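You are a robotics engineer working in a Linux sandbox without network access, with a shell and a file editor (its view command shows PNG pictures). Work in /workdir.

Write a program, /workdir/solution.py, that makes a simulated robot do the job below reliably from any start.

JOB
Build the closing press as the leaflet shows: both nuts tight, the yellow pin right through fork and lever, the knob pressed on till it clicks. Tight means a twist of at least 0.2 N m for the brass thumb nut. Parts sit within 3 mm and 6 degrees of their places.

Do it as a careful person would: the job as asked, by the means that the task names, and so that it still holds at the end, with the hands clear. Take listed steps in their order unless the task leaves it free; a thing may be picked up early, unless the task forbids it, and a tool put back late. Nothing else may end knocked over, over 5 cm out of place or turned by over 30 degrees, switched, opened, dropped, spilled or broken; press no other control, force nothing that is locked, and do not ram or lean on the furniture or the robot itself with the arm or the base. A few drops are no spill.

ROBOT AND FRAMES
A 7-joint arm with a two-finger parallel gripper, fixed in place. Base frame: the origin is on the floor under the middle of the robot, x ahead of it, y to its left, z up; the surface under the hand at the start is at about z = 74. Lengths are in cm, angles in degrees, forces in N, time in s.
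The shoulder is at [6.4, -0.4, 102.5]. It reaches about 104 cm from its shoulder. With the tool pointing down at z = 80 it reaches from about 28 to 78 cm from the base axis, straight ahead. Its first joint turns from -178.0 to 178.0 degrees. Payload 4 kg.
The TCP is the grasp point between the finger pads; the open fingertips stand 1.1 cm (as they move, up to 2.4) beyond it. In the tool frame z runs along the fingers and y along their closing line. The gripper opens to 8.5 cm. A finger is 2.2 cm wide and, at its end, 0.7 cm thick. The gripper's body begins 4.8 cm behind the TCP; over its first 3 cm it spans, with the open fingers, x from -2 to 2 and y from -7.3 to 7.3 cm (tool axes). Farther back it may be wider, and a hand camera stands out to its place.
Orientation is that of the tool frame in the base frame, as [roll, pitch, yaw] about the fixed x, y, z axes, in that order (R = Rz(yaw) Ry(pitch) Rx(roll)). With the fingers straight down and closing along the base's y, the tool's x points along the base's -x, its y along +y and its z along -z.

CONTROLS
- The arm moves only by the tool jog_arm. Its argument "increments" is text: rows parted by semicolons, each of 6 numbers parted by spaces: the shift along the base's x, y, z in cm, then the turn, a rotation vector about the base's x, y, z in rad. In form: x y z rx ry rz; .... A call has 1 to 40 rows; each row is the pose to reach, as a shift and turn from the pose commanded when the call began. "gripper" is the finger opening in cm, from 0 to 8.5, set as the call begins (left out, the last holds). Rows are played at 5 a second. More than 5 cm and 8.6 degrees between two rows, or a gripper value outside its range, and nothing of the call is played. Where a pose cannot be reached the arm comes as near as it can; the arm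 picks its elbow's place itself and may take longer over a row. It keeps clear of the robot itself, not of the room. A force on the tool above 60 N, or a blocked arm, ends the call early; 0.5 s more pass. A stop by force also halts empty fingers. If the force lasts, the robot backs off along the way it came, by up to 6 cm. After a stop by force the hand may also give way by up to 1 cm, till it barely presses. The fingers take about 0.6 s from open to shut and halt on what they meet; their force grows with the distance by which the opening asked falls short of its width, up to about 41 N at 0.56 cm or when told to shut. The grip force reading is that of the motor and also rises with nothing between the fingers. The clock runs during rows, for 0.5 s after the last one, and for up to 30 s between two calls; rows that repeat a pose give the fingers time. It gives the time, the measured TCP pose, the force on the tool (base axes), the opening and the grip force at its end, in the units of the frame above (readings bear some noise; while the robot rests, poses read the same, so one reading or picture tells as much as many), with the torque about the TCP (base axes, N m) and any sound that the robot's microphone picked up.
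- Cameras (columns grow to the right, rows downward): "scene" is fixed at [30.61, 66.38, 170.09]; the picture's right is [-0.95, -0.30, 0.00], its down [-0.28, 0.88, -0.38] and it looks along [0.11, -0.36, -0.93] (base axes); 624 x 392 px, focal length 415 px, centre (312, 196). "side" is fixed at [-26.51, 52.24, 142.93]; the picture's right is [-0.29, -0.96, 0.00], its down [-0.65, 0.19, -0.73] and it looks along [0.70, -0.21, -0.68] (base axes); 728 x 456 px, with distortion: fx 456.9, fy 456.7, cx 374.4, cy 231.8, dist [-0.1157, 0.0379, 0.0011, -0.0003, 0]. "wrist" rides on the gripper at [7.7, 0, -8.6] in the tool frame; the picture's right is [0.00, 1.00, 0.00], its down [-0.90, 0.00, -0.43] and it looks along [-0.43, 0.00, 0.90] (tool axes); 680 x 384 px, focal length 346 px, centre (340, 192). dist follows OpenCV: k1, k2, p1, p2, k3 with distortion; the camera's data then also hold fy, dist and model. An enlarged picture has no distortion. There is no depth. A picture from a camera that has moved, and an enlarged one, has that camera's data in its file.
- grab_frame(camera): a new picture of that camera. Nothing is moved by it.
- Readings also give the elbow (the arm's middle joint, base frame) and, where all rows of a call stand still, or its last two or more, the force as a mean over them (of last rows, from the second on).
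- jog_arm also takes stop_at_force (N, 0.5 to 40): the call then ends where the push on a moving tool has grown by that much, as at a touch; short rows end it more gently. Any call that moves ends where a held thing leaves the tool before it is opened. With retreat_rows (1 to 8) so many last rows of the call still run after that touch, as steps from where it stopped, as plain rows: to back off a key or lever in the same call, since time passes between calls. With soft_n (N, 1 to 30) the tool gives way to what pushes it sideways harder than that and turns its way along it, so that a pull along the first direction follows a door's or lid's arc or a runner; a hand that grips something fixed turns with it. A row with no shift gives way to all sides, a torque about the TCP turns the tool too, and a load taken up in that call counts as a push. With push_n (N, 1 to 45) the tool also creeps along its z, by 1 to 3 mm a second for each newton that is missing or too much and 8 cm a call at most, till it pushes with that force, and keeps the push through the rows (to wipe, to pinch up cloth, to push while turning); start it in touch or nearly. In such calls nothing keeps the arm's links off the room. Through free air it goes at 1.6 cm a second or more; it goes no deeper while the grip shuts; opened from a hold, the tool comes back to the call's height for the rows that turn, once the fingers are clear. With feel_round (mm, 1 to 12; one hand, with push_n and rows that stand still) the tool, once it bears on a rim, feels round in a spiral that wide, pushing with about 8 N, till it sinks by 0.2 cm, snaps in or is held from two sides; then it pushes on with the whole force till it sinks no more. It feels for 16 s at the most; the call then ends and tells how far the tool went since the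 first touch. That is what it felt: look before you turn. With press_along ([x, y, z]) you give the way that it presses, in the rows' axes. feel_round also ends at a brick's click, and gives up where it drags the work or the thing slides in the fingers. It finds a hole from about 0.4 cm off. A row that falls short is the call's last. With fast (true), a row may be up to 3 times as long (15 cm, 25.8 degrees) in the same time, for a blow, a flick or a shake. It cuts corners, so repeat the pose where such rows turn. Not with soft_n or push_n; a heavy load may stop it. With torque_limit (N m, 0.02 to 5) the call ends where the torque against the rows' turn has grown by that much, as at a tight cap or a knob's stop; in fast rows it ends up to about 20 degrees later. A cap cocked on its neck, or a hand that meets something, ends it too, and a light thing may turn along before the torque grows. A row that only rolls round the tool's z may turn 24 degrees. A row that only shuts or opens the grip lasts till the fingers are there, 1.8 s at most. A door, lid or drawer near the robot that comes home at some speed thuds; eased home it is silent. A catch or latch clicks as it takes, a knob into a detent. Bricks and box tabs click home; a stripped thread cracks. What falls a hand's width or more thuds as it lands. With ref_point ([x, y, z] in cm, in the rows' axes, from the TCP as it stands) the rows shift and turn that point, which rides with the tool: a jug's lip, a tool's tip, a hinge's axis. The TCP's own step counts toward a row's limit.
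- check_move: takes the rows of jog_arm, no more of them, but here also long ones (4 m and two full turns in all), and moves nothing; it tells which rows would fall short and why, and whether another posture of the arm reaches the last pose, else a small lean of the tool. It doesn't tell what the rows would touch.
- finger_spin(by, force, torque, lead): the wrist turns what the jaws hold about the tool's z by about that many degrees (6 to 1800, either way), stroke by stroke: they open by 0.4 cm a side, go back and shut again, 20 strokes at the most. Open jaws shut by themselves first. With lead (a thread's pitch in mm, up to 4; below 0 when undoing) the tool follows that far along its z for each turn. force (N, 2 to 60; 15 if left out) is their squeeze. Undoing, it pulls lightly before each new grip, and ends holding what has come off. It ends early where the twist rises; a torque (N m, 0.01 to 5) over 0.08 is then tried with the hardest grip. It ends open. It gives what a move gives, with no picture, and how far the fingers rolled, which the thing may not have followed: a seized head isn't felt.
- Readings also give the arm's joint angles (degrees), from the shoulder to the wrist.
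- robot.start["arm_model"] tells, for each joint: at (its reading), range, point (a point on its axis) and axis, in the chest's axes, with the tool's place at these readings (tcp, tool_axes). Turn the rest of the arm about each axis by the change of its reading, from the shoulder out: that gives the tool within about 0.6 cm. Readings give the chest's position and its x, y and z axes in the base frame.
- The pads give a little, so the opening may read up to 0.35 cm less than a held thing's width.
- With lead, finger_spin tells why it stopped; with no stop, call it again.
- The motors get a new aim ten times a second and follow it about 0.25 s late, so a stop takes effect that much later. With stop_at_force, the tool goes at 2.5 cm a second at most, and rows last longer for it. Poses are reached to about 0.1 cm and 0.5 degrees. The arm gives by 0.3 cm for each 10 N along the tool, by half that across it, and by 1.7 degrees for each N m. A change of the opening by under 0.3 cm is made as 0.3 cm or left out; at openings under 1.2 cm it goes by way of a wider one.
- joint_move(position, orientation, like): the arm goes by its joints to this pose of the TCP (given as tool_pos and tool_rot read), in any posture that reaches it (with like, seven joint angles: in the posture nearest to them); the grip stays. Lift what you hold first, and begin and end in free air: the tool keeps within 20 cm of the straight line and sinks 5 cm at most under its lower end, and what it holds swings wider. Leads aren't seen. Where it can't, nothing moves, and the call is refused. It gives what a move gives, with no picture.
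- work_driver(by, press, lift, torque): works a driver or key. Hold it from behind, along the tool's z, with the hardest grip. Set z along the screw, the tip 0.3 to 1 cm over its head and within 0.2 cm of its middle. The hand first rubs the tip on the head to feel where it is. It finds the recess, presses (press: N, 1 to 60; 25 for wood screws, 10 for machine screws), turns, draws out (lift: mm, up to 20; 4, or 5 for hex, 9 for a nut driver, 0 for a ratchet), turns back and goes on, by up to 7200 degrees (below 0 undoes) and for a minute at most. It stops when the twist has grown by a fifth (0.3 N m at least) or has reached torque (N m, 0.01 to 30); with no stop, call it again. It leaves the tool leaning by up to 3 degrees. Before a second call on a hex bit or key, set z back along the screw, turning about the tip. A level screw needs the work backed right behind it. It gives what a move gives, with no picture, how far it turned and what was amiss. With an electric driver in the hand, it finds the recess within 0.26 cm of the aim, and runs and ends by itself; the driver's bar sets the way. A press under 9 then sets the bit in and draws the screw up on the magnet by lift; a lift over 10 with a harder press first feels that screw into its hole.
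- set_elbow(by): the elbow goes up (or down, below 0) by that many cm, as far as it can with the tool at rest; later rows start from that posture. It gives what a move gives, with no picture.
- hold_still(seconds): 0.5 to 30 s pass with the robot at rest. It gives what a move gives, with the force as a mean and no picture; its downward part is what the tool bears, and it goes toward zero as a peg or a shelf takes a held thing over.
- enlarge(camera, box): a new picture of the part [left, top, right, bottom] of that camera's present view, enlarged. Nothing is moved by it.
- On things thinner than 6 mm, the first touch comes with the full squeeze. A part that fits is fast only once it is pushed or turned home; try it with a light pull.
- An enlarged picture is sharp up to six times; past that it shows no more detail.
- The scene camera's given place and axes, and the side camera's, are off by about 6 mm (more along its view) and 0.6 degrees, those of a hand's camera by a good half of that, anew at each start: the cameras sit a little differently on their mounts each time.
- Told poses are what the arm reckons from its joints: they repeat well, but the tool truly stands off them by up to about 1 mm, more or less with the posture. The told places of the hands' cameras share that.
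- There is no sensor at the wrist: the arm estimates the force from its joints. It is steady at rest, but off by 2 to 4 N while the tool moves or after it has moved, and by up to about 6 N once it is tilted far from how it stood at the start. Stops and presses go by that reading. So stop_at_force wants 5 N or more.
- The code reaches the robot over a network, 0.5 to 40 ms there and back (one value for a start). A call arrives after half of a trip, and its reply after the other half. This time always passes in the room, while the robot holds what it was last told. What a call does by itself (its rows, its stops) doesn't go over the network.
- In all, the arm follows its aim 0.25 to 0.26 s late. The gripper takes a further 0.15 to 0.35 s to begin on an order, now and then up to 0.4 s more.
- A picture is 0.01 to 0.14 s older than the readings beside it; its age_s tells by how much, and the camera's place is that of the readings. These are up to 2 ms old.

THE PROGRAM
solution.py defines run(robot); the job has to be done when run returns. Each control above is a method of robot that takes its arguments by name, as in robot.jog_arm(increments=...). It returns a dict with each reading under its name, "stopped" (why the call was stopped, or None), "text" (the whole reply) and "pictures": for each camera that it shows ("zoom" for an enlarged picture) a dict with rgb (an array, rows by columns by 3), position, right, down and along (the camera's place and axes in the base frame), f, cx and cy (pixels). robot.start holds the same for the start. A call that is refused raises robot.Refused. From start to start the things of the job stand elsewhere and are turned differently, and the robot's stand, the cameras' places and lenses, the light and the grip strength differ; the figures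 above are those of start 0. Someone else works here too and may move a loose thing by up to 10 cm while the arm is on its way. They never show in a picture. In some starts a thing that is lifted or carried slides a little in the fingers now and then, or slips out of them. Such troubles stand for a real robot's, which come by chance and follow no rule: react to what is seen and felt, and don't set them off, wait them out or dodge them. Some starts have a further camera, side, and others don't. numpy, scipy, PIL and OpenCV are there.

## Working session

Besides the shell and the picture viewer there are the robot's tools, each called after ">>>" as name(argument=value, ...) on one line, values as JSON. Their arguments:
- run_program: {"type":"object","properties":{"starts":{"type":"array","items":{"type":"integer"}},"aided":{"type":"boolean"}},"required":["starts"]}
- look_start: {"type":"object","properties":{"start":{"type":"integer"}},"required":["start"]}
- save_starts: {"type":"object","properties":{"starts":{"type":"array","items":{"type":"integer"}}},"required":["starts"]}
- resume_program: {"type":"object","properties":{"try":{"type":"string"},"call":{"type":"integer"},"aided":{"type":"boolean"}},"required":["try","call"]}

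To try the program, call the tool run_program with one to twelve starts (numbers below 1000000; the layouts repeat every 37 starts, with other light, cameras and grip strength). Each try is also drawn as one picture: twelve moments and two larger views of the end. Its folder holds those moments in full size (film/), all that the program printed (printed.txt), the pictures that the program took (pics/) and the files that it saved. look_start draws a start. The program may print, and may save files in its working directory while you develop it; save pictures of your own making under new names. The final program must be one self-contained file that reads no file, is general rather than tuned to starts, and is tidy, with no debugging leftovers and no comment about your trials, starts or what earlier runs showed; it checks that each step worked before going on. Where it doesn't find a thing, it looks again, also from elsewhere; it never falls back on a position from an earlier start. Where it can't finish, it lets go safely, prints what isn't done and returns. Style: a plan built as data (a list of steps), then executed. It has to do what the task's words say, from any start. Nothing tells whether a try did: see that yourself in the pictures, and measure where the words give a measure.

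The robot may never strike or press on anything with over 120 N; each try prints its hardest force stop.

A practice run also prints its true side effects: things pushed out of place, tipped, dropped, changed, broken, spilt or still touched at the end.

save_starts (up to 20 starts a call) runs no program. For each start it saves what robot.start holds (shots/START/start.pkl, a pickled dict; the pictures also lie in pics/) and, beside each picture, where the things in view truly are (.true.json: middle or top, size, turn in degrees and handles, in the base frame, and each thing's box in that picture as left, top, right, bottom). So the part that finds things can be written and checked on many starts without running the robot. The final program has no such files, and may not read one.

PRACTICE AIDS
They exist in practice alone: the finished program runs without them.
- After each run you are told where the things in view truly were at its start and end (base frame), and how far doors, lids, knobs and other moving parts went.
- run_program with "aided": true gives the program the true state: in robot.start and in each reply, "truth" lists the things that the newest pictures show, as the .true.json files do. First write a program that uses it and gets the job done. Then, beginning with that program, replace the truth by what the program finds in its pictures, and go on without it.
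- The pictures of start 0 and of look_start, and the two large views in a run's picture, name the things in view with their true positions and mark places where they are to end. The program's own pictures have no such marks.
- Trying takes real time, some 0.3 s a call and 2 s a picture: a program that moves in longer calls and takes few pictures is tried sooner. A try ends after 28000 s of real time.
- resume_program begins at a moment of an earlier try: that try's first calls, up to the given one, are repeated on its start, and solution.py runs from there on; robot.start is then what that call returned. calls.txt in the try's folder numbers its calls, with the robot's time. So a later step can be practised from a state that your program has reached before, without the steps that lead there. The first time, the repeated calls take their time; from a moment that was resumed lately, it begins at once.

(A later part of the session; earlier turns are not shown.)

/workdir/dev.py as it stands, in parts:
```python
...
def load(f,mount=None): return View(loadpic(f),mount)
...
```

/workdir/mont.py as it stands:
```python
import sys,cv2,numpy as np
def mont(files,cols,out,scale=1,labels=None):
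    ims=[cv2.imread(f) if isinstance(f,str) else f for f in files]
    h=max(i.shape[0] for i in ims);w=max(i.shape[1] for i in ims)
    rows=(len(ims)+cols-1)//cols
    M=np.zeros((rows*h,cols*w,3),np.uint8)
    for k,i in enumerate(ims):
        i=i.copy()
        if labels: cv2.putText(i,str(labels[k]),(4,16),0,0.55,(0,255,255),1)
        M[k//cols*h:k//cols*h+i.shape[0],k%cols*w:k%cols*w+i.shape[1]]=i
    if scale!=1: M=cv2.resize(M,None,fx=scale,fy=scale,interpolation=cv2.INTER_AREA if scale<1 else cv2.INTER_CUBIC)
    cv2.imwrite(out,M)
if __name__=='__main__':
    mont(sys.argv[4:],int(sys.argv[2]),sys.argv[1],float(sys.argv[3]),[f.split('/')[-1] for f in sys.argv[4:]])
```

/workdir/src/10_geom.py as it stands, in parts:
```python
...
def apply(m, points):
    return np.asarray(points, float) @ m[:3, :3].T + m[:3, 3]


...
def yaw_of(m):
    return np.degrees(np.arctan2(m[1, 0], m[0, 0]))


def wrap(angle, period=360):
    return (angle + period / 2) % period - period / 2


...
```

```bash
cd /workdir; cat src/10_geom.py src/20_models.py
```

```text
import itertools
from collections import namedtuple

import cv2
import numpy as np
from scipy.spatial.transform import Rotation

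# ---------------------------------------------------------------- poses

X, Y, Z = np.eye(3)


def pose(at=(0, 0, 0), turn=(0, 0, 0)):
    """4x4 pose from a place (cm) and a rotation vector (degrees)."""
    m = np.eye(4)
    m[:3, :3] = Rotation.from_rotvec(np.array(turn, float), degrees=True).as_matrix()
    m[:3, 3] = at
    return m


def inv(m):
    out = np.eye(4)
    out[:3, :3] = m[:3, :3].T
    out[:3, 3] = -m[:3, :3].T @ m[:3, 3]
    return out


def apply(m, points):
    return np.asarray(points, float) @ m[:3, :3].T + m[:3, 3]


def shifted(m, by):
    return pose(by) @ m


def turn_of(m):
    return Rotation.from_matrix(m[:3, :3]).as_rotvec(degrees=True)


def yaw_of(m):
    return np.degrees(np.arctan2(m[1, 0], m[0, 0]))


def wrap(angle, period=360):
    return (angle + period / 2) % period - period / 2


def unit(v):
    return v / (np.linalg.norm(v, axis=-1, keepdims=True) + 1e-12)


def angle_between(a, b):
    return np.degrees(np.arccos(np.clip(unit(a) @ unit(b), -1, 1)))


# ---------------------------------------------------------------- shapes

class Solid:
    """A convex piece of a shape: what lies behind all `faces` and within `radius` of `mid` over the `curved` axes.

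    A hole only adds its rims to the outline; a solid that is not drawn only hides and obstructs.
    """

    def __init__(self, corners, faces, lines=(), curved=(), colour=None, hole=False, drawn=True):
        corners = np.array(corners, float)
        self.mid, self.half = (corners.max(0) + corners.min(0)) / 2, np.ptp(corners, axis=0) / 2
        self.faces = np.array(faces, float).reshape(-1, 3)
        self.levels = (corners @ self.faces.T).max(0)
        self.lines, self.curved = list(lines), list(curved)
        self.radius = self.half[self.curved[0]] if curved else 0.0
        self.colour, self.hole, self.drawn = colour, hole, drawn

    def distance(self, points):
        q = points @ self.faces.T - self.levels
        if self.curved:
            q = np.c_[q, np.linalg.norm((points - self.mid)[:, self.curved], axis=1) - self.radius]
        return q.max(1)

    def entry(self, eye, rays, grow=0.0):
        """Where along each ray from the eye the solid begins (inf for a miss)."""
        rate = rays @ self.faces.T + 1e-12
        cut = (self.levels + grow - self.faces @ eye) / rate
        near = np.where(rate < 0, cut, 0).max(1, initial=0)
        far = np.where(rate > 0, cut, np.inf).min(1, initial=np.inf)
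        if self.curved:
            d, c = rays[:, self.curved], (eye - self.mid)[self.curved]
            a, b = (d * d).sum(1) + 1e-12, d @ c
            disc = b * b - a * (c @ c - (self.radius + grow) ** 2)
            root = np.sqrt(np.maximum(disc, 0))
            near = np.maximum(near, (-b - root) / a)
            far = np.where(disc > 0, np.minimum(far, (-b + root) / a), -1)
        return np.where(near < far, near, np.inf)

    def outline(self, eye, step):
        """Points and directions of the edges, with the contours that a curved face shows to the eye."""
        def shares(length):
            n = max(1, int(length / step))
            return (np.arange(n)[:, None] + 0.5) / n

        def line(a, b):
            t = shares(np.linalg.norm(b - a))
            return a + t * (b - a), np.tile(unit(b - a), (len(t), 1))

        def ring(centre, a, b, radius):
            t = 2 * np.pi * shares(max(2 * np.pi * radius, 12 * step))
            return centre + radius * (np.cos(t) * a + np.sin(t) * b), np.cos(t) * b - np.sin(t) * a

        out = [line(a, b) for a, b in self.lines]
        if self.curved:
            axes = np.eye(3)[self.curved]
            to_eye = (eye - self.mid) @ axes.T @ axes
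            sine = min(self.radius / (np.linalg.norm(to_eye) + 1e-9), 1)
            centre = self.mid + unit(to_eye) * self.radius * sine
            radius = self.radius * np.sqrt(1 - sine ** 2)
            if len(axes) == 2:
                length = self.faces[0] * self.half
                side = radius * unit(np.cross(length, to_eye))
                for s in (-1, 1):
                    out.append(ring(self.mid + s * length, *axes, self.radius))
                    if not self.hole and sine < 1:
                        out.append(line(centre + s * side - length, centre + s * side + length))
            else:
                a = unit(np.cross(to_eye, [0.6, 0.8, 0]))
                out.append(ring(centre, a, unit(np.cross(to_eye, a)), radius))
        return np.vstack([p for p, _ in out]), np.vstack([t for _, t in out])


def span_of(value):
    """A single number stands for the span from minus it to plus it."""
    return (-value, value) if np.isscalar(value) else tuple(sorted(value))


def prism(polygon, span, colour=None, axis=2, **kw):
    """A convex polygon over the other two axes, drawn out along `axis`."""
    along = np.eye(3)[axis]
    ring = np.insert(np.array(polygon, float), axis, 0, axis=1)
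    sides = unit(np.cross(np.roll(ring, -1, 0) - ring, along))
    sides *= np.sign(((ring - ring.mean(0)) * sides).sum(1, keepdims=True))
    low, high = (ring + s * along for s in span_of(span))
    lines = [*zip(low, np.roll(low, -1, 0)), *zip(high, np.roll(high, -1, 0)), *zip(low, high)]
    return Solid([*low, *high], [along, -along, *sides], lines, colour=colour, **kw)


def box(x, y, z, colour=None, **kw):
    (x0, x1), (y0, y1) = span_of(x), span_of(y)
    return prism([(x0, y0), (x1, y0), (x1, y1), (x0, y1)], z, colour, **kw)


def drum(radius, span, colour=None, at=(0, 0), axis=2, **kw):
    along = np.eye(3)[axis]
    corners = [np.insert(np.add(at, s * radius), axis, end) for s, end in zip((-1.0, 1.0), span_of(span))]
    return Solid(corners, [along, -along], curved=[i for i in range(3) if i != axis], colour=colour, **kw)


def ball(radius, at, colour=None):
    return Solid([np.add(at, -radius), np.add(at, radius)], [], curved=(0, 1, 2), colour=colour)


class Body(namedtuple('Body', 'solids pose')):
    """A shape (a list of solids) at a pose."""

    def distance(self, points):
        local = apply(inv(self.pose), points)
        return np.min([s.distance(local) for s in self.solids if not s.hole], axis=0)

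    def hides(self, eye, points, grow):
        back = inv(self.pose)
        eye, points = apply(back, eye), apply(back, points)
        return np.min([s.entry(eye, points - eye, grow) for s in self.solids if not s.hole], axis=0) < 1

    def outline(self, eye, step):
        """The edge points (own frame) that the body itself leaves in sight, and their directions."""
        local_eye = apply(inv(self.pose), eye)
        points, tangents = [], []
        for solid in (s for s in self.solids if s.drawn):
            p, t = solid.outline(local_eye, step)
            keep = np.ones(len(p), bool)
            for other in self.solids:
                if other is not solid and not solid.hole and not other.hole:
                    keep &= other.distance(p) > 0.004
            points.append(p[keep])
            tangents.append(t[keep])
        points, tangents = np.vstack(points), np.vstack(tangents)
        seen = ~self.hides(eye, apply(self.pose, points), -0.012)
        return points[seen], tangents[seen]


# ---------------------------------------------------------------- the hand

WRIST_CAMERA = np.array([[0, -0.9026, -0.4305, 7.68], [1, 0, 0, 0], [0, -0.4305, 0.9026, -8.55], [0, 0, 0, 1]])


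def fingertip(opening):
    """How far the fingertips stand beyond the TCP."""
    return 2.39 - 0.985 * (5.715 - np.sqrt(5.715 ** 2 - (opening / 2 - 0.55) ** 2))


def pads(opening):
    tip, corner, solids = fingertip(opening), 0.52, []
    for side in (-1, 1):
        y = (side * (opening / 2 + 0.018), side * (opening / 2 + 0.678))
        solids += [box(1.1, y, (tip - 3.75, tip - corner)), box(1.1 - corner, y, (tip - corner, tip))]
        solids += [drum(corner, y, at=(s * (1.1 - corner), tip - corner), axis=1) for s in (-1, 1)]
    return solids


# ---------------------------------------------------------------- the kit

PLATE, SHOULDER, POST_TOP, POST_X = 1.6, 9.45, 12.68, 5.5
BASE = [box(7.8, 4.51, (0, PLATE), 'grey')]
for _x in (-1, 1):
    BASE += [box((7.8 * _x, 10 * _x), 1.2, (0, 0.6), 'grey'),
             drum(0.59, (PLATE, SHOULDER), at=(POST_X * _x, 0)),
             drum(0.4, (SHOULDER, POST_TOP - 0.15), at=(POST_X * _x, 0), drawn=False),
             drum(0.29, (POST_TOP - 0.15, POST_TOP), at=(POST_X * _x, 0))]
```

```bash
cd /workdir; cat src/30_vision.py dev.py devlib.py
```

```text
# ---------------------------------------------------------------- pictures

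class View:
    """A picture with its camera. `mount` corrects the told place of the camera, in its own axes."""

    def __init__(self, picture, mount=None):
        self.rgb = np.ascontiguousarray(picture['rgb'])
        self.f, self.centre = picture['f'], np.array([picture['cx'], picture['cy']]) - 0.5
        self.size = np.array(self.rgb.shape[1::-1])
        self.told = pose(picture['position'])
        axes = np.column_stack([picture['right'], picture['down'], picture['along']])
        self.told[:3, :3] = Rotation.from_matrix(axes).as_matrix()
        self.pose = self.told if mount is None else self.told @ mount
        self._slopes = None

    @property
    def eye(self):
        return self.pose[:3, 3]

    def project(self, points, camera=None):
        p = apply(inv(self.pose if camera is None else camera), points)
        return self.f * p[..., :2] / np.maximum(p[..., 2:], 0.1) + self.centre

    def rays(self, pixels):
        p = (np.asarray(pixels, float) - self.centre) / self.f
        return np.concatenate([p, np.ones_like(p[..., :1])], -1) @ self.pose[:3, :3].T

    def on_level(self, pixels, z):
        rays = self.rays(pixels)
        return self.eye + rays * (z - self.eye[2]) / np.minimum(rays[..., 2:], -1e-3)

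    def shows(self, pixels, margin=3):
        return ((pixels > margin) & (pixels < self.size - 1 - margin)).all(-1)

    def scale(self, point):
        """Pixels to the cm at that point."""
        return self.f / max((point - self.eye) @ self.pose[:3, 2], 1)

    def edge_profiles(self, pixels, normals, reach):
        """Edge strength (in units of the picture's grain) along each normal, at every half pixel."""
        if self._slopes is None:
            soft = cv2.GaussianBlur(np.sqrt(self.rgb.astype(np.float32) + 6), (0, 0), 0.9)
            slopes = [cv2.Sobel(soft, cv2.CV_32F, *d) for d in ((1, 0), (0, 1))]
            grain = max(np.median(np.linalg.norm(slopes[0][::3, ::3], axis=2)), 0.08)
            self._slopes = [s / grain for s in slopes]
        offsets = np.arange(-2 * reach, 2 * reach + 1) / 2
        tangents = normals[:, ::-1] * [1, -1]
        line = pixels[:, None] + offsets[:, None] * normals[:, None]
        gx, gy = (np.mean([sample(s, line + k * tangents[:, None]) for k in (-1.2, 0, 1.2)], axis=0)
                  for s in self._slopes)
        across, along = (np.linalg.norm(gx * d[:, :1, None] + gy * d[:, 1:, None], axis=2)
                         for d in (normals, tangents))
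        return np.maximum(across - 0.6 * along, 0)


def sample(image, pixels):
    return cv2.remap(image, pixels.astype(np.float32), None, cv2.INTER_LINEAR, borderMode=cv2.BORDER_REPLICATE)


class Edges:
    """The outline of a body as a view should show it, and the edges found in the picture near to it."""

    def __init__(self, view, body, others=(), reach=4, count=400):
        self.view, self.reach = view, int(np.ceil(reach))
        scale = view.scale(body.pose[:3, 3])
        step = max(3 / scale, sum(s.half.sum() for s in body.solids if s.drawn) * 3 / count)
        points, tangents = body.outline(view.eye, step)
        world = apply(body.pose, points)
        pixels = view.project(world)
        ahead = view.project(apply(body.pose, points + 0.01 * tangents)) - pixels
        keep = view.shows(pixels) & (np.linalg.norm(ahead, axis=1) > 0.002 * scale)
        for other in others:
            keep &= ~other.hides(view.eye, world, 0.03)
        self.points, self.pixels = points[keep], pixels[keep]
        self.normals = unit(ahead[keep])[:, ::-1] * [1, -1]
        self.peaks = np.zeros((len(self.points), 4 * self.reach + 1))
        self.offsets = self.peaks + np.arange(-2 * self.reach, 2 * self.reach + 1) / 2
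        if len(self.points):
            g = view.edge_profiles(self.pixels, self.normals, self.reach)
            left, mid, right = g[:, :-2], g[:, 1:-1], g[:, 2:]
            top = (mid > left) & (mid >= right) & (mid > 2.0)
            self.peaks[:, 1:-1] = top * mid / (mid + 6)
            self.offsets[:, 1:-1] += top * 0.25 * (left - right) / np.minimum(left - 2 * mid + right, -1e-6)

    def travel(self, body_pose, camera=None):
        """How far (pixels) each point lies along its normal with the body at that pose."""
        return ((self.view.project(apply(body_pose, self.points), camera) - self.pixels) * self.normals).sum(1)

    def support(self, travel, width):
        """Mean edge strength met by the outline, for each row of `travel`."""
        span = np.arange(-int(4 * width), int(4 * width) + 1)
        padded = np.pad(self.peaks, ((0, 0), (len(span), len(span))))
        spread = np.max([np.roll(padded, k, 1) * np.exp(-0.5 * (k / 2 / width) ** 2) for k in span], axis=0)
        index = np.clip(np.rint(2 * (travel + self.reach)).astype(int) + len(span), 0, spread.shape[1] - 1)
        return spread[np.arange(len(self.points)), index].sum(-1)

    def match(self, travel, width):
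        """Offset and weight of the likeliest edge for each point."""
        likely = self.peaks / (1 + ((self.offsets - travel[:, None]) / width) ** 2) ** 2
        best = likely.argmax(1)
        rows = np.arange(len(best))
        return self.offsets[rows, best], likely[rows, best]


def jacobian(function, x, steps):
    base = function(x)
    return base, np.column_stack([(function(x + d) - base) / h for d, h in zip(np.diag(steps), steps)])


def refine(edges, travel, x, spread, widths=(2.5, 1.5, 1.0, 0.8, 0.7, 0.7)):
    """Least squares on the matched edges; travel(x) lists each outline's travel, `spread` is the prior on x."""
    for width in widths:
        now, slope = jacobian(lambda v: np.concatenate(travel(v)), x, spread * 1e-3)
        found = [e.match(t, width) for e, t in zip(edges, travel(x))]
        goal, weight = (np.concatenate(column) for column in zip(*found))
        normal = slope.T @ (weight[:, None] * slope) + np.diag(1 / spread ** 2)
        x = x + np.linalg.solve(normal, slope.T @ (weight * (goal - now)) - x / spread ** 2)
    return x


Fit = namedtuple('Fit', 'pose score count')


def fit_body(views, body, spread, others=(), rounds=2, pivot=None):
    """Moves a body until its outline lies on the edges in the views.

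    `spread` is how far it may be off: shifts (cm) and turns (degrees) along and about the axes of `pivot`.
    The score is the share of the outline that meets an edge.
    """
    spread = np.array(spread, float)
    free = spread > 0
    pivot = pose(body.pose[:3, 3]) if pivot is None else pivot
    start = inv(pivot) @ body.pose
    random = np.random.default_rng(0)

    def placed(x):
        full = np.zeros(6)
        full[free] = x
        return pivot @ pose(full[:3], full[3:]) @ start

    size = max(np.linalg.norm(np.abs(apply(start, s.mid)) + s.half) for s in body.solids)
    slack = np.hypot(spread[:3].max(), np.radians(spread[3:].max()) * size)
    x, spread = np.zeros(free.sum()), spread[free]
    for attempt in range(rounds):
        wide = attempt == 0
        edges = [Edges(v, Body(body.solids, placed(x)), others,
                       np.clip(1.6 * slack * v.scale(pivot[:3, 3]), 4, 70) if wide else 5) for v in views]
        edges = [e for e in edges if len(e.points)]
        if sum(len(e.points) for e in edges) < 12:
            return Fit(body.pose, 0.0, 0)
        if wide:
            slopes = [jacobian(lambda v: e.travel(placed(v)), x, spread * 1e-3)[1] for e in edges]
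            elite, noise = np.zeros((1, len(x))), np.diag(spread * 0.7)
            for width in np.geomspace(max(1.5, edges[0].reach / 10), 1.0, 5):
                tries = elite[random.integers(len(elite), size=1500)] + random.normal(size=(1500, len(x))) @ noise
                tries = np.vstack([elite, np.clip(tries, -1.5 * spread, 1.5 * spread)])
                merit = sum(e.support(tries @ s.T, width) for e, s in zip(edges, slopes))
                elite = tries[np.argsort(-merit)[:24]]
                noise = 0.45 * np.linalg.cholesky(np.atleast_2d(np.cov(elite.T)) + np.diag((0.02 * spread) ** 2)).T
            x = elite[0]
        x = refine(edges, lambda v: [e.travel(placed(v)) for e in edges], x, spread)
    met = np.concatenate([e.match(e.travel(placed(x)), 1.6)[1] for e in edges])
    return Fit(placed(x), float(np.mean(np.minimum(met / 0.35, 1))), len(met))


def calibrate(base_views, finger_views, base_pose, mount):
    """Fits the wrist camera's mount and the base's pose to views of the base and of the robot's own fingers."""
    for spread in (0.3, 0.3, 0.1):
        edges, starts = [], []
        for view, solids, at in ([(v, BASE, base_pose) for v in base_views]
                                 + [(v, pads(w), np.eye(4)) for v, w in finger_views]):
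            view.pose = view.told @ mount
            loose = (1, 1, 1, 0, 0, 4) if solids is BASE else (1, 1, 1, 0, 0, 2)
            starts.append(fit_body([view], Body(solids, at), spread * np.array(loose)).pose)
            edges.append(Edges(view, Body(solids, starts[-1]), count=600))

        def travel(x):
            places = [base_pose @ pose(x[6:9], x[9] * Z)] * len(base_views) + [np.eye(4)] * len(finger_views)
            return [e.travel(p, e.view.told @ mount @ pose(x[:3], x[3:6])) for e, p in zip(edges, places)]

        prior = np.array([0.4] * 6 + [1, 1, 1, 2])
        x = np.zeros(10)
        for _ in range(2):
            now, slope = jacobian(lambda v: np.concatenate(travel(v)), x, prior * 1e-3)
            x = x - np.linalg.solve(slope.T @ slope + np.diag(1 / prior ** 2), slope.T @ now + x / prior ** 2)
        x = refine(edges, travel, x, prior, (3, 2, 2, 1.5))
        mount, base_pose = mount @ pose(x[:3], x[3:6]), base_pose @ pose(x[6:9], x[9] * Z)
    return mount, base_pose


import glob,json,pickle,os,sys
import numpy as np
np.set_printoptions(precision=3,suppress=True,linewidth=170)
for _f in sorted(glob.glob('/workdir/src/*.py')): exec(compile(open(_f).read(),_f,'exec'))
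from mont import mont
def loadpic(f):
    j=json.load(open(f[:-3]+'json')); j['rgb']=cv2.imread(f)[:,:,::-1].copy(); return j
def load(f,mount=None): return View(loadpic(f),mount)
def draw(view,bodies,others=(),k=1,im=None,col=(0,255,255)):
    if im is None: im=cv2.resize(view.rgb[:,:,::-1],None,fx=k,fy=k,interpolation=cv2.INTER_CUBIC)
    for b in bodies:
        e=Edges(view,b,others,3)
        if not len(e.points): continue
        o,w=e.match(np.zeros(len(e.points)),1.6)
        for p,ww in zip(e.pixels,w):
            cv2.circle(im,tuple(np.rint(((p+0.5)*k-0.5)*8).astype(int).tolist()),7,col if ww>0.2 else (255,0,255),-1,cv2.LINE_AA,3)
    return im
import inspect
def shape_fit(views,fn,P,pspread,mount=None,fixed=(),sig=0.1,iters=5,others=(),per_view=0.02):
    allp={k:v.default for k,v in inspect.signature(fn).parameters.items()}
    names=[k for k in allp if k not in fixed]
    d=np.array([allp[k] for k in names],float); ps=np.maximum(np.array(pspread,float),1e-5)
    nv=len(views); offs=np.zeros((nv,3)); cams=[v.pose for v in views]
    mk=lambda d: fn(**{**allp,**dict(zip(names,d))})
    for it in range(iters):
        S=mk(d);E=[];J=[];idx=[]
        for k,v in enumerate(views):
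            v.pose=shifted(cams[k],offs[k]); e=Edges(v,Body(S,P),others,8,900)
            if not len(e.points): continue
            eye=apply(inv(P),v.eye); step=max(3/v.scale(P[:3,3]),sum(s.half.sum() for s in S if s.drawn)*3/900)
            al=lambda S:np.vstack([s.outline(eye,step)[0] for s in S if s.drawn])
            A=al(S); j=np.array([np.argmin(np.abs(A-p).sum(1)) for p in e.points]); cols=[]
            for h in np.eye(len(d))*1e-6:
                B=al(mk(d+h)); sg=1
                if len(B)!=len(A): B=al(mk(d-h)); sg=-1
                cols.append(sg*(B[j]-A[j])/1e-6 if len(B)==len(A) else 0*A[j])
            E.append(e);idx.append(k);J.append(np.stack(cols,-1))
        def travel(x):
            P2=P@pose(x[:3],x[3:6]); o=x[6+len(d):].reshape(-1,3)
            return [((e.view.project(apply(P2,e.points+j@x[6:6+len(d)]),shifted(cams[k],offs[k]+o[k]))-e.pixels)*e.normals).sum(1) for e,j,k in zip(E,J,idx)]
        sp=np.r_[ps,np.full(len(d),sig),np.full(3*nv,max(per_view,1e-5))]
        x=refine(E,travel,np.zeros(len(sp)),sp,(4,3,2,1.5,1) if it<2 else (1.5,1,0.8))
        P=P@pose(x[:3],x[3:6]); d=d+x[6:6+len(d)]; offs+=x[6+len(d):].reshape(-1,3)
    for k,v in enumerate(views): v.pose=shifted(cams[k],offs[k])
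    print({k:round(float(a),3) for k,a in zip(names,d)},' pose',P[:3,3],turn_of(P))
    return mk(d),P
import numpy as np, time
from scipy.spatial.transform import Rotation as Rot
CAM_T=np.array([7.7,0,-8.6])
def down(yaw):
    return Rot.from_euler('xyz',[180,0,180+yaw],degrees=True)
class Arm:
    def __init__(s,robot):
        s.r=robot; s.upd(robot.start)
    def upd(s,r):
        s.last=r; s.p=np.array(r['tool_pos'],float); s.R=Rot.from_euler('xyz',r['tool_rot'],degrees=True); return r
    def go(s,p,R=None,step=4.5,astep=8,**kw):
        R=s.R if R is None else R
        d=np.array(p,float)-s.p; w=(R*s.R.inv()).as_rotvec()
        n=max(1,int(np.ceil(max(np.linalg.norm(d)/step,np.degrees(np.linalg.norm(w))/astep))))
        rows=[np.r_[d,w]*(k+1)/n for k in range(n)]
        return s.upd(s.r.jog_arm(increments='; '.join(' '.join('%.4f'%v for v in x) for x in rows),**kw))
    def jm(s,p,R,**kw):
        return s.upd(s.r.joint_move(position=[float(v) for v in p],orientation=[float(v) for v in R.as_euler('xyz',degrees=True)],**kw))
    def view(s,target,yaw,tilt,dist,**kw):
        R=down(yaw)*Rot.from_euler('y',tilt,degrees=True)
        c=np.array(target)-dist*R.apply([-0.4327,0,0.9015])
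        return s.jm(c-R.apply(CAM_T),R,**kw)
    def zoom(s,z,c=(340,192)):
        w,h=340/z,192/z
        return s.r.enlarge(camera='wrist',box=[c[0]-w,c[1]-h,c[0]+w,c[1]+h])
```

View /workdir/v/leaf.png

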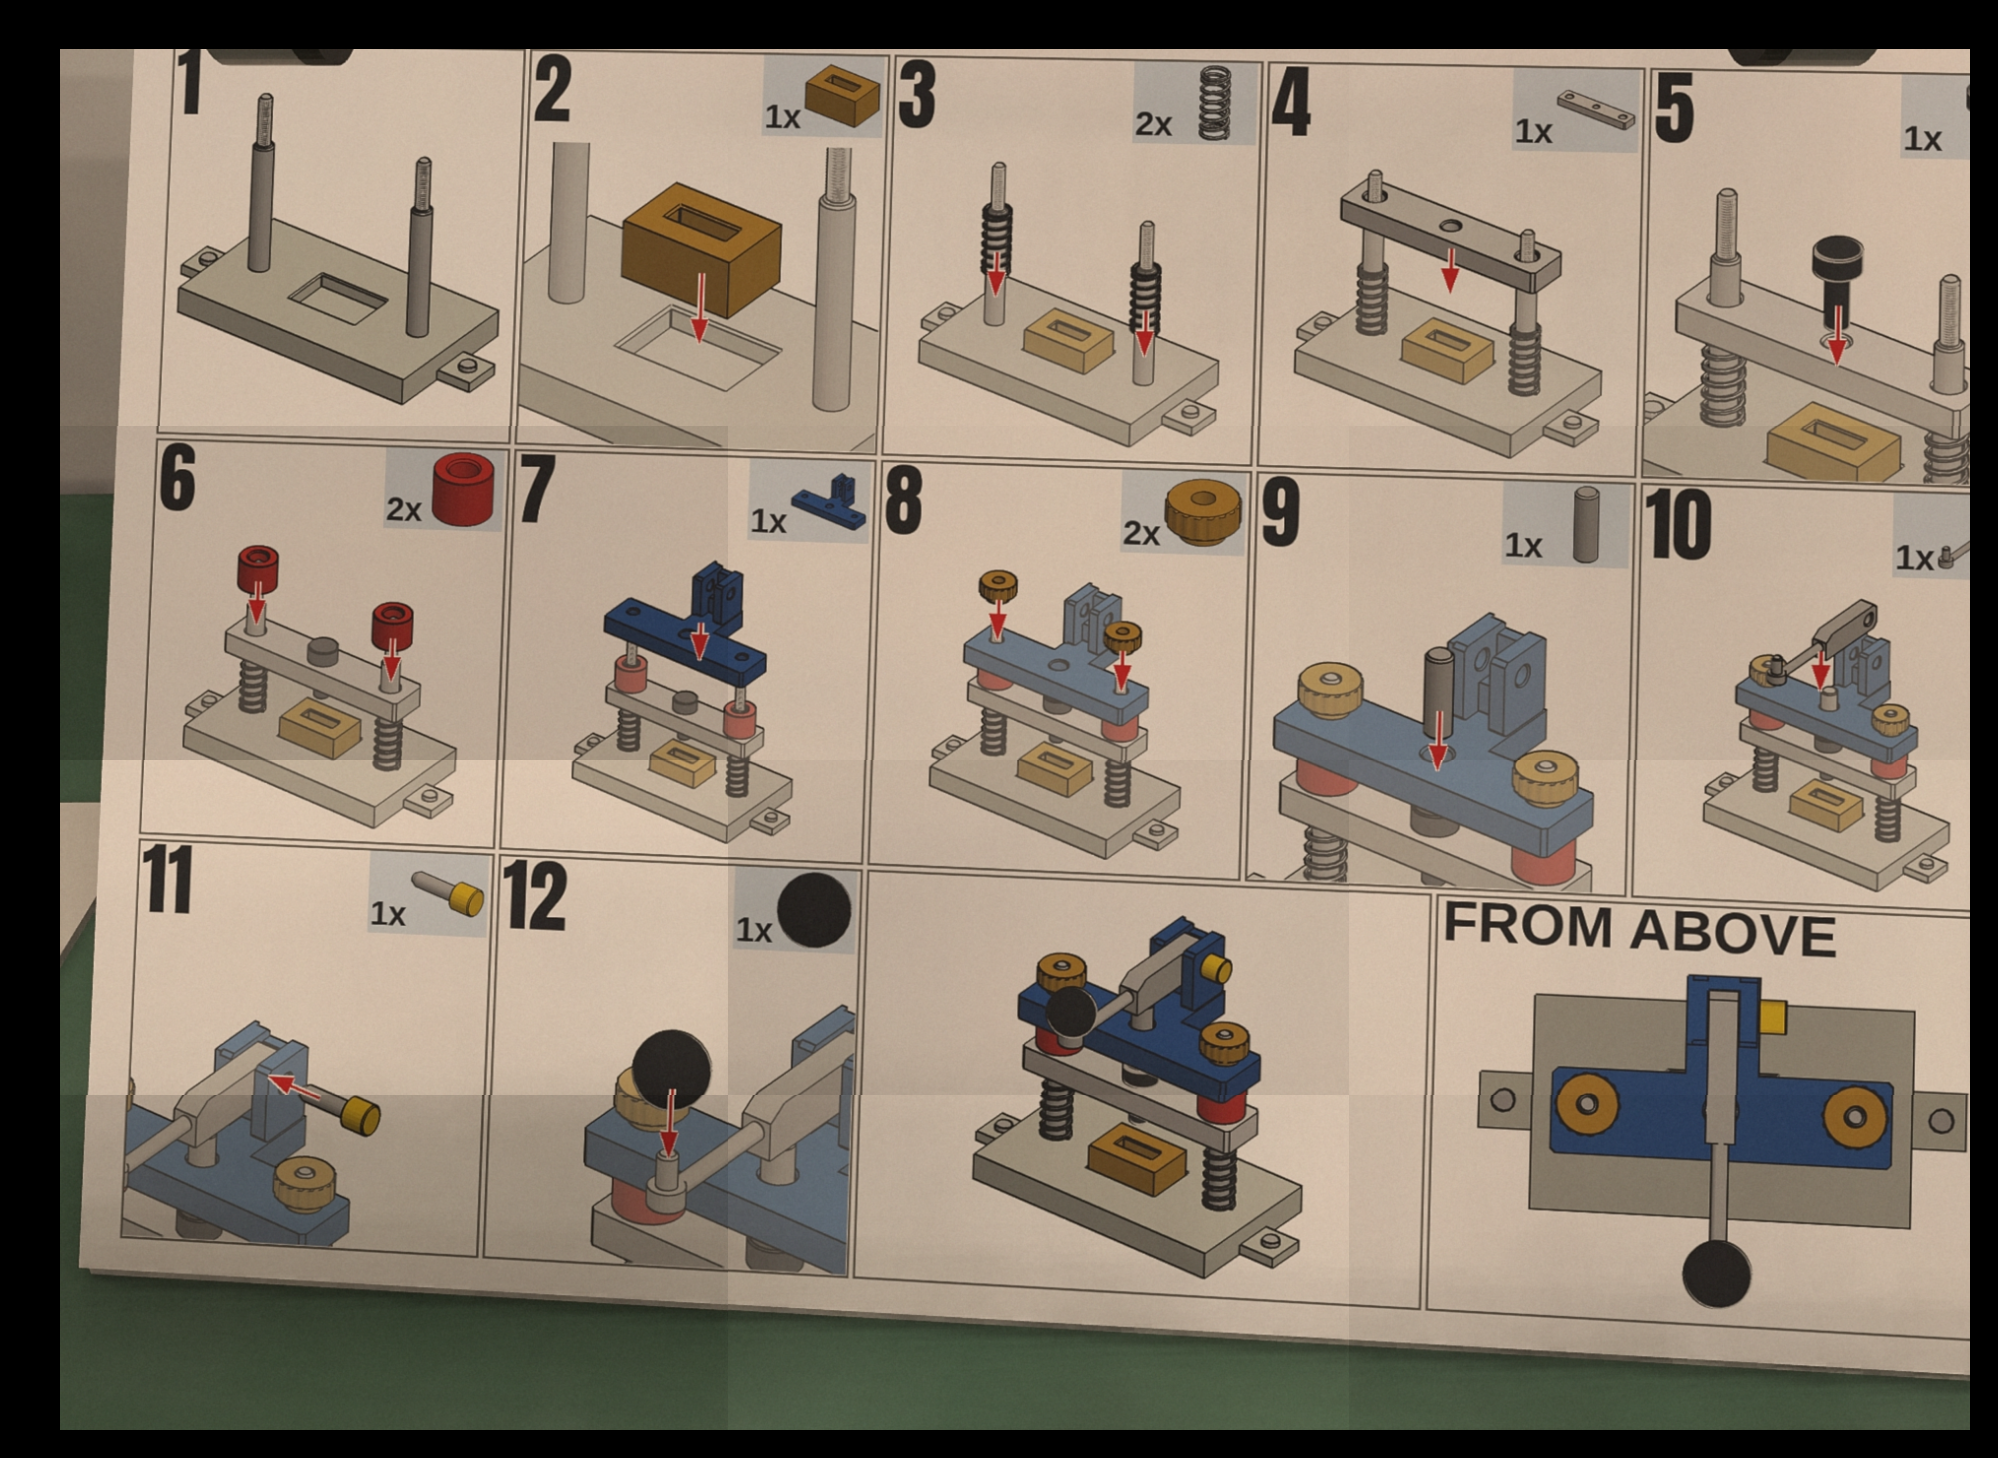

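```bash
cd /workdir; ls shots/0 shots/0/pics; python3 -c "
import pickle,json
s=pickle.load(open('shots/3/start.pkl','rb'))
for k,v in s.items():
    if k=='pictures':
        for c,p in v.items(): print(c,{a:(b if a!='rgb' else b.shape) for a,b in p.items()})
    else: print(k,v)
L=pickle.load(open('layouts.pkl','rb'))
print(L[3])
"; cat solution.py; ls runs
```

```text
shots/0:
pics
start.pkl

shots/0/pics:
000_scene.json
000_scene.png
000_scene.true.json
000_side.json
000_side.png
000_side.true.json
000_wrist.json
000_wrist.png
000_wrist.true.json
stopped None
text time_s: 0.0
tool_pos: [45.94, 1.92, 107.16]
tool_rot: [-179.9, 0.1, 180.0]
wrist_force: [0.0, 0.0, 0.0]
moment: [0.0, 0.0, 0.0]
width: 8.52
grasp_force: 0.1
joint angles: [128.9, -39.8, 83.8, 89.3, 39.8, 94.5, 136.8]
elbow: [23.5, -19.89, 135.19]
chest position: [0.01, -0.01, 102.49]
chest axes: [[1.0, -0.0002, 0.0], [0.0002, 1.0, 0.0], [0.0, 0.0, 1.0]]
time_s 0.0
tool_pos [45.94, 1.92, 107.16]
tool_rot [-179.9, 0.1, 180.0]
wrist_force [0.0, 0.0, 0.0]
moment [0.0, 0.0, 0.0]
width 8.52
grasp_force 0.1
joint angles [128.9, -39.8, 83.8, 89.3, 39.8, 94.5, 136.8]
elbow [23.5, -19.89, 135.19]
chest position [0.01, -0.01, 102.49]
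chest axes [[1.0, -0.0002, 0.0], [0.0002, 1.0, 0.0], [0.0, 0.0, 1.0]]
scene {'position': array([ 15.77,  31.4 , 173.47]), 'right': array([-0.3675, -0.93  ,  0.    ]), 'down': array([-0.8781,  0.3469, -0.3294]), 'along': array([ 0.3064, -0.121 , -0.9442]), 'f': 470.4, 'cx': 312.0, 'cy': 196.0, 'age_s': 0.096, 'rgb': (392, 624, 3)}
wrist {'position': array([ 38.24,   1.93, 115.72]), 'right': array([-6.0e-04,  1.0e+00, -1.2e-03]), 'down': array([0.9024, 0.001 , 0.431 ]), 'along': array([ 4.310e-01, -9.000e-04, -9.024e-01]), 'f': 346.1, 'cx': 340.0, 'cy': 192.0, 'age_s': 0.122, 'rgb': (384, 680, 3)}
side {'position': array([  3.31, 109.03, 163.79]), 'right': array([-0.9216, -0.3882,  0.    ]), 'down': array([-0.2481,  0.589 , -0.7691]), 'along': array([ 0.2986, -0.7088, -0.6392]), 'f': 560.2, 'cx': 374.4, 'cy': 231.8, 'fy': 560.0, 'dist': array([-0.1157,  0.0379,  0.0011, -0.0003,  0.    ]), 'model': 'radial', 'age_s': 0.098, 'rgb': (456, 728, 3)}
arm_model {'at': [128.94, -39.76, 83.77, 89.28, 39.76, 94.54, 136.78], 'range': [[-175.0, 175.0], [-126.0, 126.0], [-175.0, 175.0], [2.0, 145.0], [-175.0, 175.0], [-117.0, 117.0], [-175.0, 175.0]], 'point': [[6.0, 0.0, -12.84], [6.42, 0.34, 0.0], [15.37, -9.73, 16.17], [23.47, -19.86, 32.75], [38.23, -5.28, 34.8], [45.91, 1.97, 35.64], [45.92, 1.96, 18.89]], 'axis': [[0.0, 0.0, 1.0], [-0.7778, -0.6285, 0.0], [-0.402, 0.4975, -0.7687], [-0.5647, 0.5261, 0.6358], [-0.7258, -0.6834, -0.0791], [-0.6854, 0.7282, -0.0023], [-0.0015, 0.0017, 1.0]], 'slides': [False, False, False, False, False, False, False], 'tcp': [45.94, 1.93, 4.69], 'tool_axes': [[-1.0, -0.0008, -0.0015], [-0.0008, 1.0, -0.0017], [0.0015, -0.0017, -1.0]]}
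(array([[-2.77770174e-03,  9.99996142e-01,  0.00000000e+00,
         5.15893195e+01],
       [-9.99996142e-01, -2.77770174e-03,  0.00000000e+00,
         1.64177809e+01],
       [ 0.00000000e+00,  0.00000000e+00,  1.00000000e+00,
         7.40000000e+01],
       [ 0.00000000e+00,  0.00000000e+00,  0.00000000e+00,
         1.00000000e+00]]), [{'name': 'brass die', 'centre': [60.9, 21.5, 75.1], 'size': [4.4, 3.0, 2.2], 'yaw': -21.0, 'tilt': 0, 'foot_top_z': [74.0, 76.2], 'box': [286, 237, 307, 257]}, {'name': 'ram bar', 'centre': [38.5, 28.1, 74.7], 'size': [14.0, 3.0, 1.4], 'yaw': -98.0, 'tilt': 0, 'foot_top_z': [74.0, 75.4], 'box': [349, 269, 392, 316]}, {'name': 'black punch', 'centre': [52.2, -9.1, 75.9], 'size': [2.0, 2.0, 3.8], 'yaw': 127.0, 'tilt': 0, 'foot_top_z': [74.0, 77.8], 'box': [374, 178, 382, 192]}, {'name': 'blue bridge', 'centre': [37.5, 0.6, 76.5], 'size': [14.0, 7.7, 5.0], 'yaw': -54.0, 'tilt': 0, 'foot_top_z': [74.0, 79.0], 'box': [401, 202, 440, 241]}, {'name': 'push rod', 'centre': [55.8, 26.3, 75.9], 'size': [1.2, 1.2, 3.9], 'yaw': -74.0, 'tilt': 0, 'foot_top_z': [74.0, 77.9], 'box': [303, 255, 309, 271]}, {'name': 'steel lever', 'centre': [28.8, 45.6, 75.4], 'size': [1.4, 12.5, 2.7], 'yaw': 168.0, 'tilt': 0, 'foot_top_z': [74.0, 76.7], 'box': [362, 340, 403, 388]}, {'name': 'yellow pivot pin', 'centre': [62.0, 5.3, 74.6], 'size': [3.8, 1.4, 1.4], 'yaw': 11.0, 'tilt': 13, 'foot_top_z': [73.5, 75.6], 'box': [315, 206, 330, 213]}, {'name': 'return spring', 'centre': [40.8, 16.4, 76.2], 'size': [1.8, 1.8, 4.5], 'yaw': -21.0, 'tilt': 0, 'foot_top_z': [74.0, 78.5], 'box': [378, 242, 386, 261]}, {'name': 'red spacer', 'centre': [62.1, 11.0, 75.0], 'size': [2.6, 2.5, 2.1], 'yaw': -92.0, 'tilt': 0, 'foot_top_z': [74.0, 76.1], 'box': [307, 215, 318, 228]}, {'name':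 'return spring', 'centre': [35.8, 14.9, 76.2], 'size': [1.8, 1.8, 4.5], 'yaw': -173.0, 'tilt': 0, 'foot_top_z': [74.0, 78.5], 'box': [400, 244, 408, 263]}, {'name': 'red spacer', 'centre': [55.6, 5.7, 75.0], 'size': [2.6, 2.5, 2.1], 'yaw': -102.0, 'tilt': 0, 'foot_top_z': [74.0, 76.1], 'box': [339, 210, 350, 220]}, {'name': 'black ball knob', 'centre': [27.9, 20.4, 75.3], 'size': [2.8, 2.7, 2.5], 'yaw': -63.0, 'tilt': 0, 'foot_top_z': [74.0, 76.5], 'box': [422, 275, 434, 287]}, {'name': 'brass thumb nut', 'centre': [45.9, 36.1, 74.7], 'size': [2.7, 2.6, 1.5], 'yaw': 126.0, 'tilt': 0, 'foot_top_z': [74.0, 75.5], 'box': [319, 300, 331, 312]}, {'name': 'brass thumb nut', 'centre': [53.7, 35.7, 74.7], 'size': [2.7, 2.6, 1.5], 'yaw': -59.0, 'tilt': 0, 'foot_top_z': [74.0, 75.5], 'box': [288, 289, 300, 300]}, {'name': 'pin rack', 'centre': [54.0, -2.5, 75.1], 'size': [4.0, 12.4, 2.3], 'yaw': -90.0, 'tilt': 0, 'foot_top_z': [74.0, 76.3], 'box': [339, 190, 387, 212]}, {'name': 'leaflet', 'centre': [77.1, 21.0, 87.3], 'size': [42.0, 19.3, 26.5], 'yaw': -94.0, 'tilt': 0, 'foot_top_z': [74.0, 100.5], 'box': [139, 100, 318, 300]}])
import numpy as np, time
from scipy.spatial.transform import Rotation as Rot
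CAM_T=np.array([7.7,0,-8.6])
def down(yaw):
    return Rot.from_euler('xyz',[180,0,180+yaw],degrees=True)
class Arm:
    def __init__(s,robot):
        s.r=robot; s.upd(robot.start)
    def upd(s,r):
        s.last=r; s.p=np.array(r['tool_pos'],float); s.R=Rot.from_euler('xyz',r['tool_rot'],degrees=True); return r
    def go(s,p,R=None,step=4.5,astep=8,**kw):
        R=s.R if R is None else R
        d=np.array(p,float)-s.p; w=(R*s.R.inv()).as_rotvec()
        n=max(1,int(np.ceil(max(np.linalg.norm(d)/step,np.degrees(np.linalg.norm(w))/astep))))
        rows=[np.r_[d,w]*(k+1)/n for k in range(n)]
        return s.upd(s.r.jog_arm(increments='; '.join(' '.join('%.4f'%v for v in x) for x in rows),**kw))
    def jm(s,p,R,**kw):
        return s.upd(s.r.joint_move(position=[float(v) for v in p],orientation=[float(v) for v in R.as_euler('xyz',degrees=True)],**kw))
    def view(s,target,yaw,tilt,dist,**kw):
        R=down(yaw)*Rot.from_euler('y',tilt,degrees=True)
        c=np.array(target)-dist*R.apply([-0.4327,0,0.9015])
        return s.jm(c-R.apply(CAM_T),R,**kw)
    def zoom(s,z,c=(340,192)):
        w,h=340/z,192/z
        return s.r.enlarge(camera='wrist',box=[c[0]-w,c[1]-h,c[0]+w,c[1]+h])
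def run(robot):
    a=Arm(robot)
    T={}
    for t in robot.start['truth']: T.setdefault(t['name'],t)
    cam=robot.start['pictures']['side']
    p=np.array([36,30,97.])
    a.go([a.p[0],a.p[1],105]); a.jm(p,down(180),like=[55,15,0,90,0,75,-50])
    v=p-cam['position']+[0,0,7]; v/=np.linalg.norm(v); z=np.array([0,0,-1.]); z-=v*(z@v); z/=np.linalg.norm(z)
    h=np.cross(z,v); print(v,z)
    for x,w in ((h,3),(v,3),(v,8.5),(v,0)):
        R=Rot.from_matrix(np.column_stack([x,np.cross(z,x),z]))
        a.go(p,R,gripper=w);a.go(p,R); print(a.last['tool_pos'],a.last['tool_rot'],a.last['width'])
        d=a.p-7*z-cam['position']; u=cam['cx']+cam['f']*(d@cam['right'])/(d@cam['along']); vv=cam['cy']+cam['f']*(d@cam['down'])/(d@cam['along'])
        s=cam['f']/(d@cam['along'])
        robot.enlarge(camera='side',box=[u-18*s,max(0,vv-11.5*s),u+18*s,vv+11.5*s])
    c=np.array(T['steel lever']['centre'])
    for cam in ('side','scene'):
      C=robot.start['pictures'][cam]
      for n in ('steel lever','blue bridge'):
        d=np.array(T[n]['centre'])-C['position']; u=C['cx']+C['f']*(d@C['right'])/(d@C['along']); vv=C['cy']+C['f']*(d@C['down'])/(d@C['along'])
        try: robot.enlarge(camera=cam,box=[u-55,max(0,vv-35),u+55,vv+35])
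        except Exception as e: print(e)
003_start3
004_start3
005_start3
006_start3
007_start3
008_start10
009_start10
```

```bash
cd /workdir; python3 mont.py v/a.png 3 1 shots/{0,3,8,13,20,33}/pics/*scene.png shots/{0,3,8,13,20,33}/pics/*wrist.png
```

```text
(no output)
```

View /workdir/v/a.png

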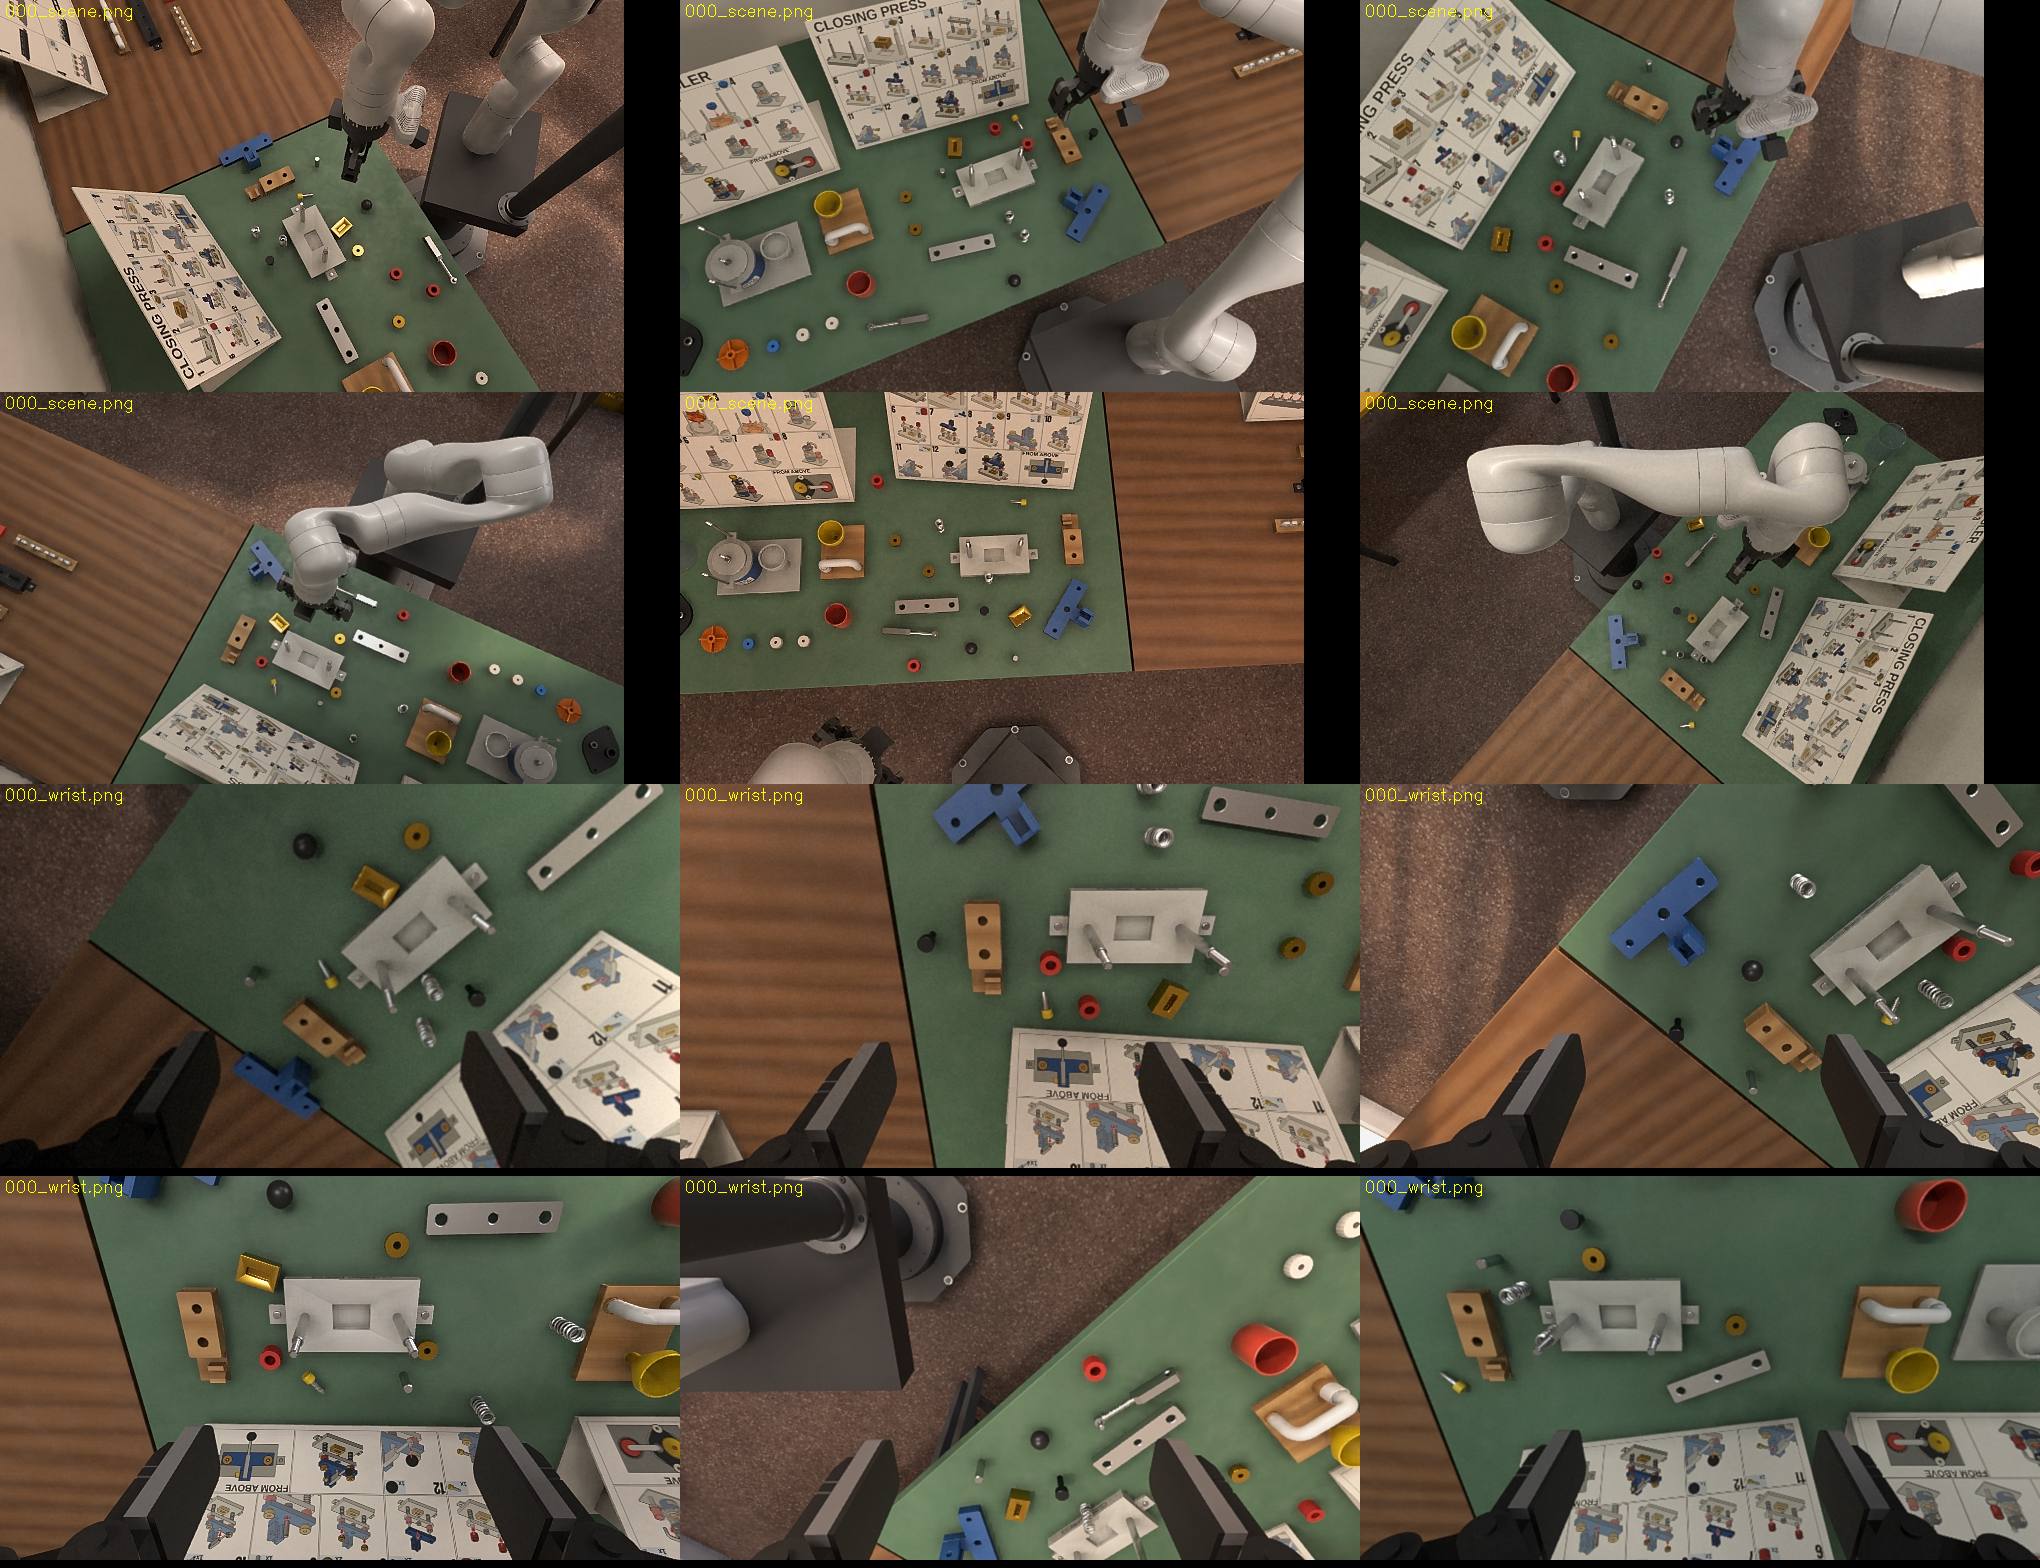

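```bash
cd /workdir; python3 -c "
from dev import *
L=pickle.load(open('layouts.pkl','rb'))
for s in range(37):
    d=pickle.load(open(f'shots/{s}/start.pkl','rb'))
    B,T=L[s]
    lf=[t for t in T if t['name']=='leaflet'][0]
    print(s,d['joint angles'],d['tool_pos'],'rel',apply(inv(B),d['tool_pos']).round(0),'base',B[:2,3].round(0),round(yaw_of(B)),'leaf',apply(inv(B),lf['centre']).round(1),round(wrap(lf['yaw']-yaw_of(B))), 'tz',T[0]['foot_top_z'][0], d['chest position'], len(T))
"; grep -h -i -A3 "check" runs/*/printed.txt | head -30
```

```text
Traceback (most recent call last):
  File "<string>", line 7, in <module>
    lf=[t for t in T if t['name']=='leaflet'][0]
       ~~~~~~~~~~~~~~~~~~~~~~~~~~~~~~~~~~~~~~^^^
IndexError: list index out of range
```

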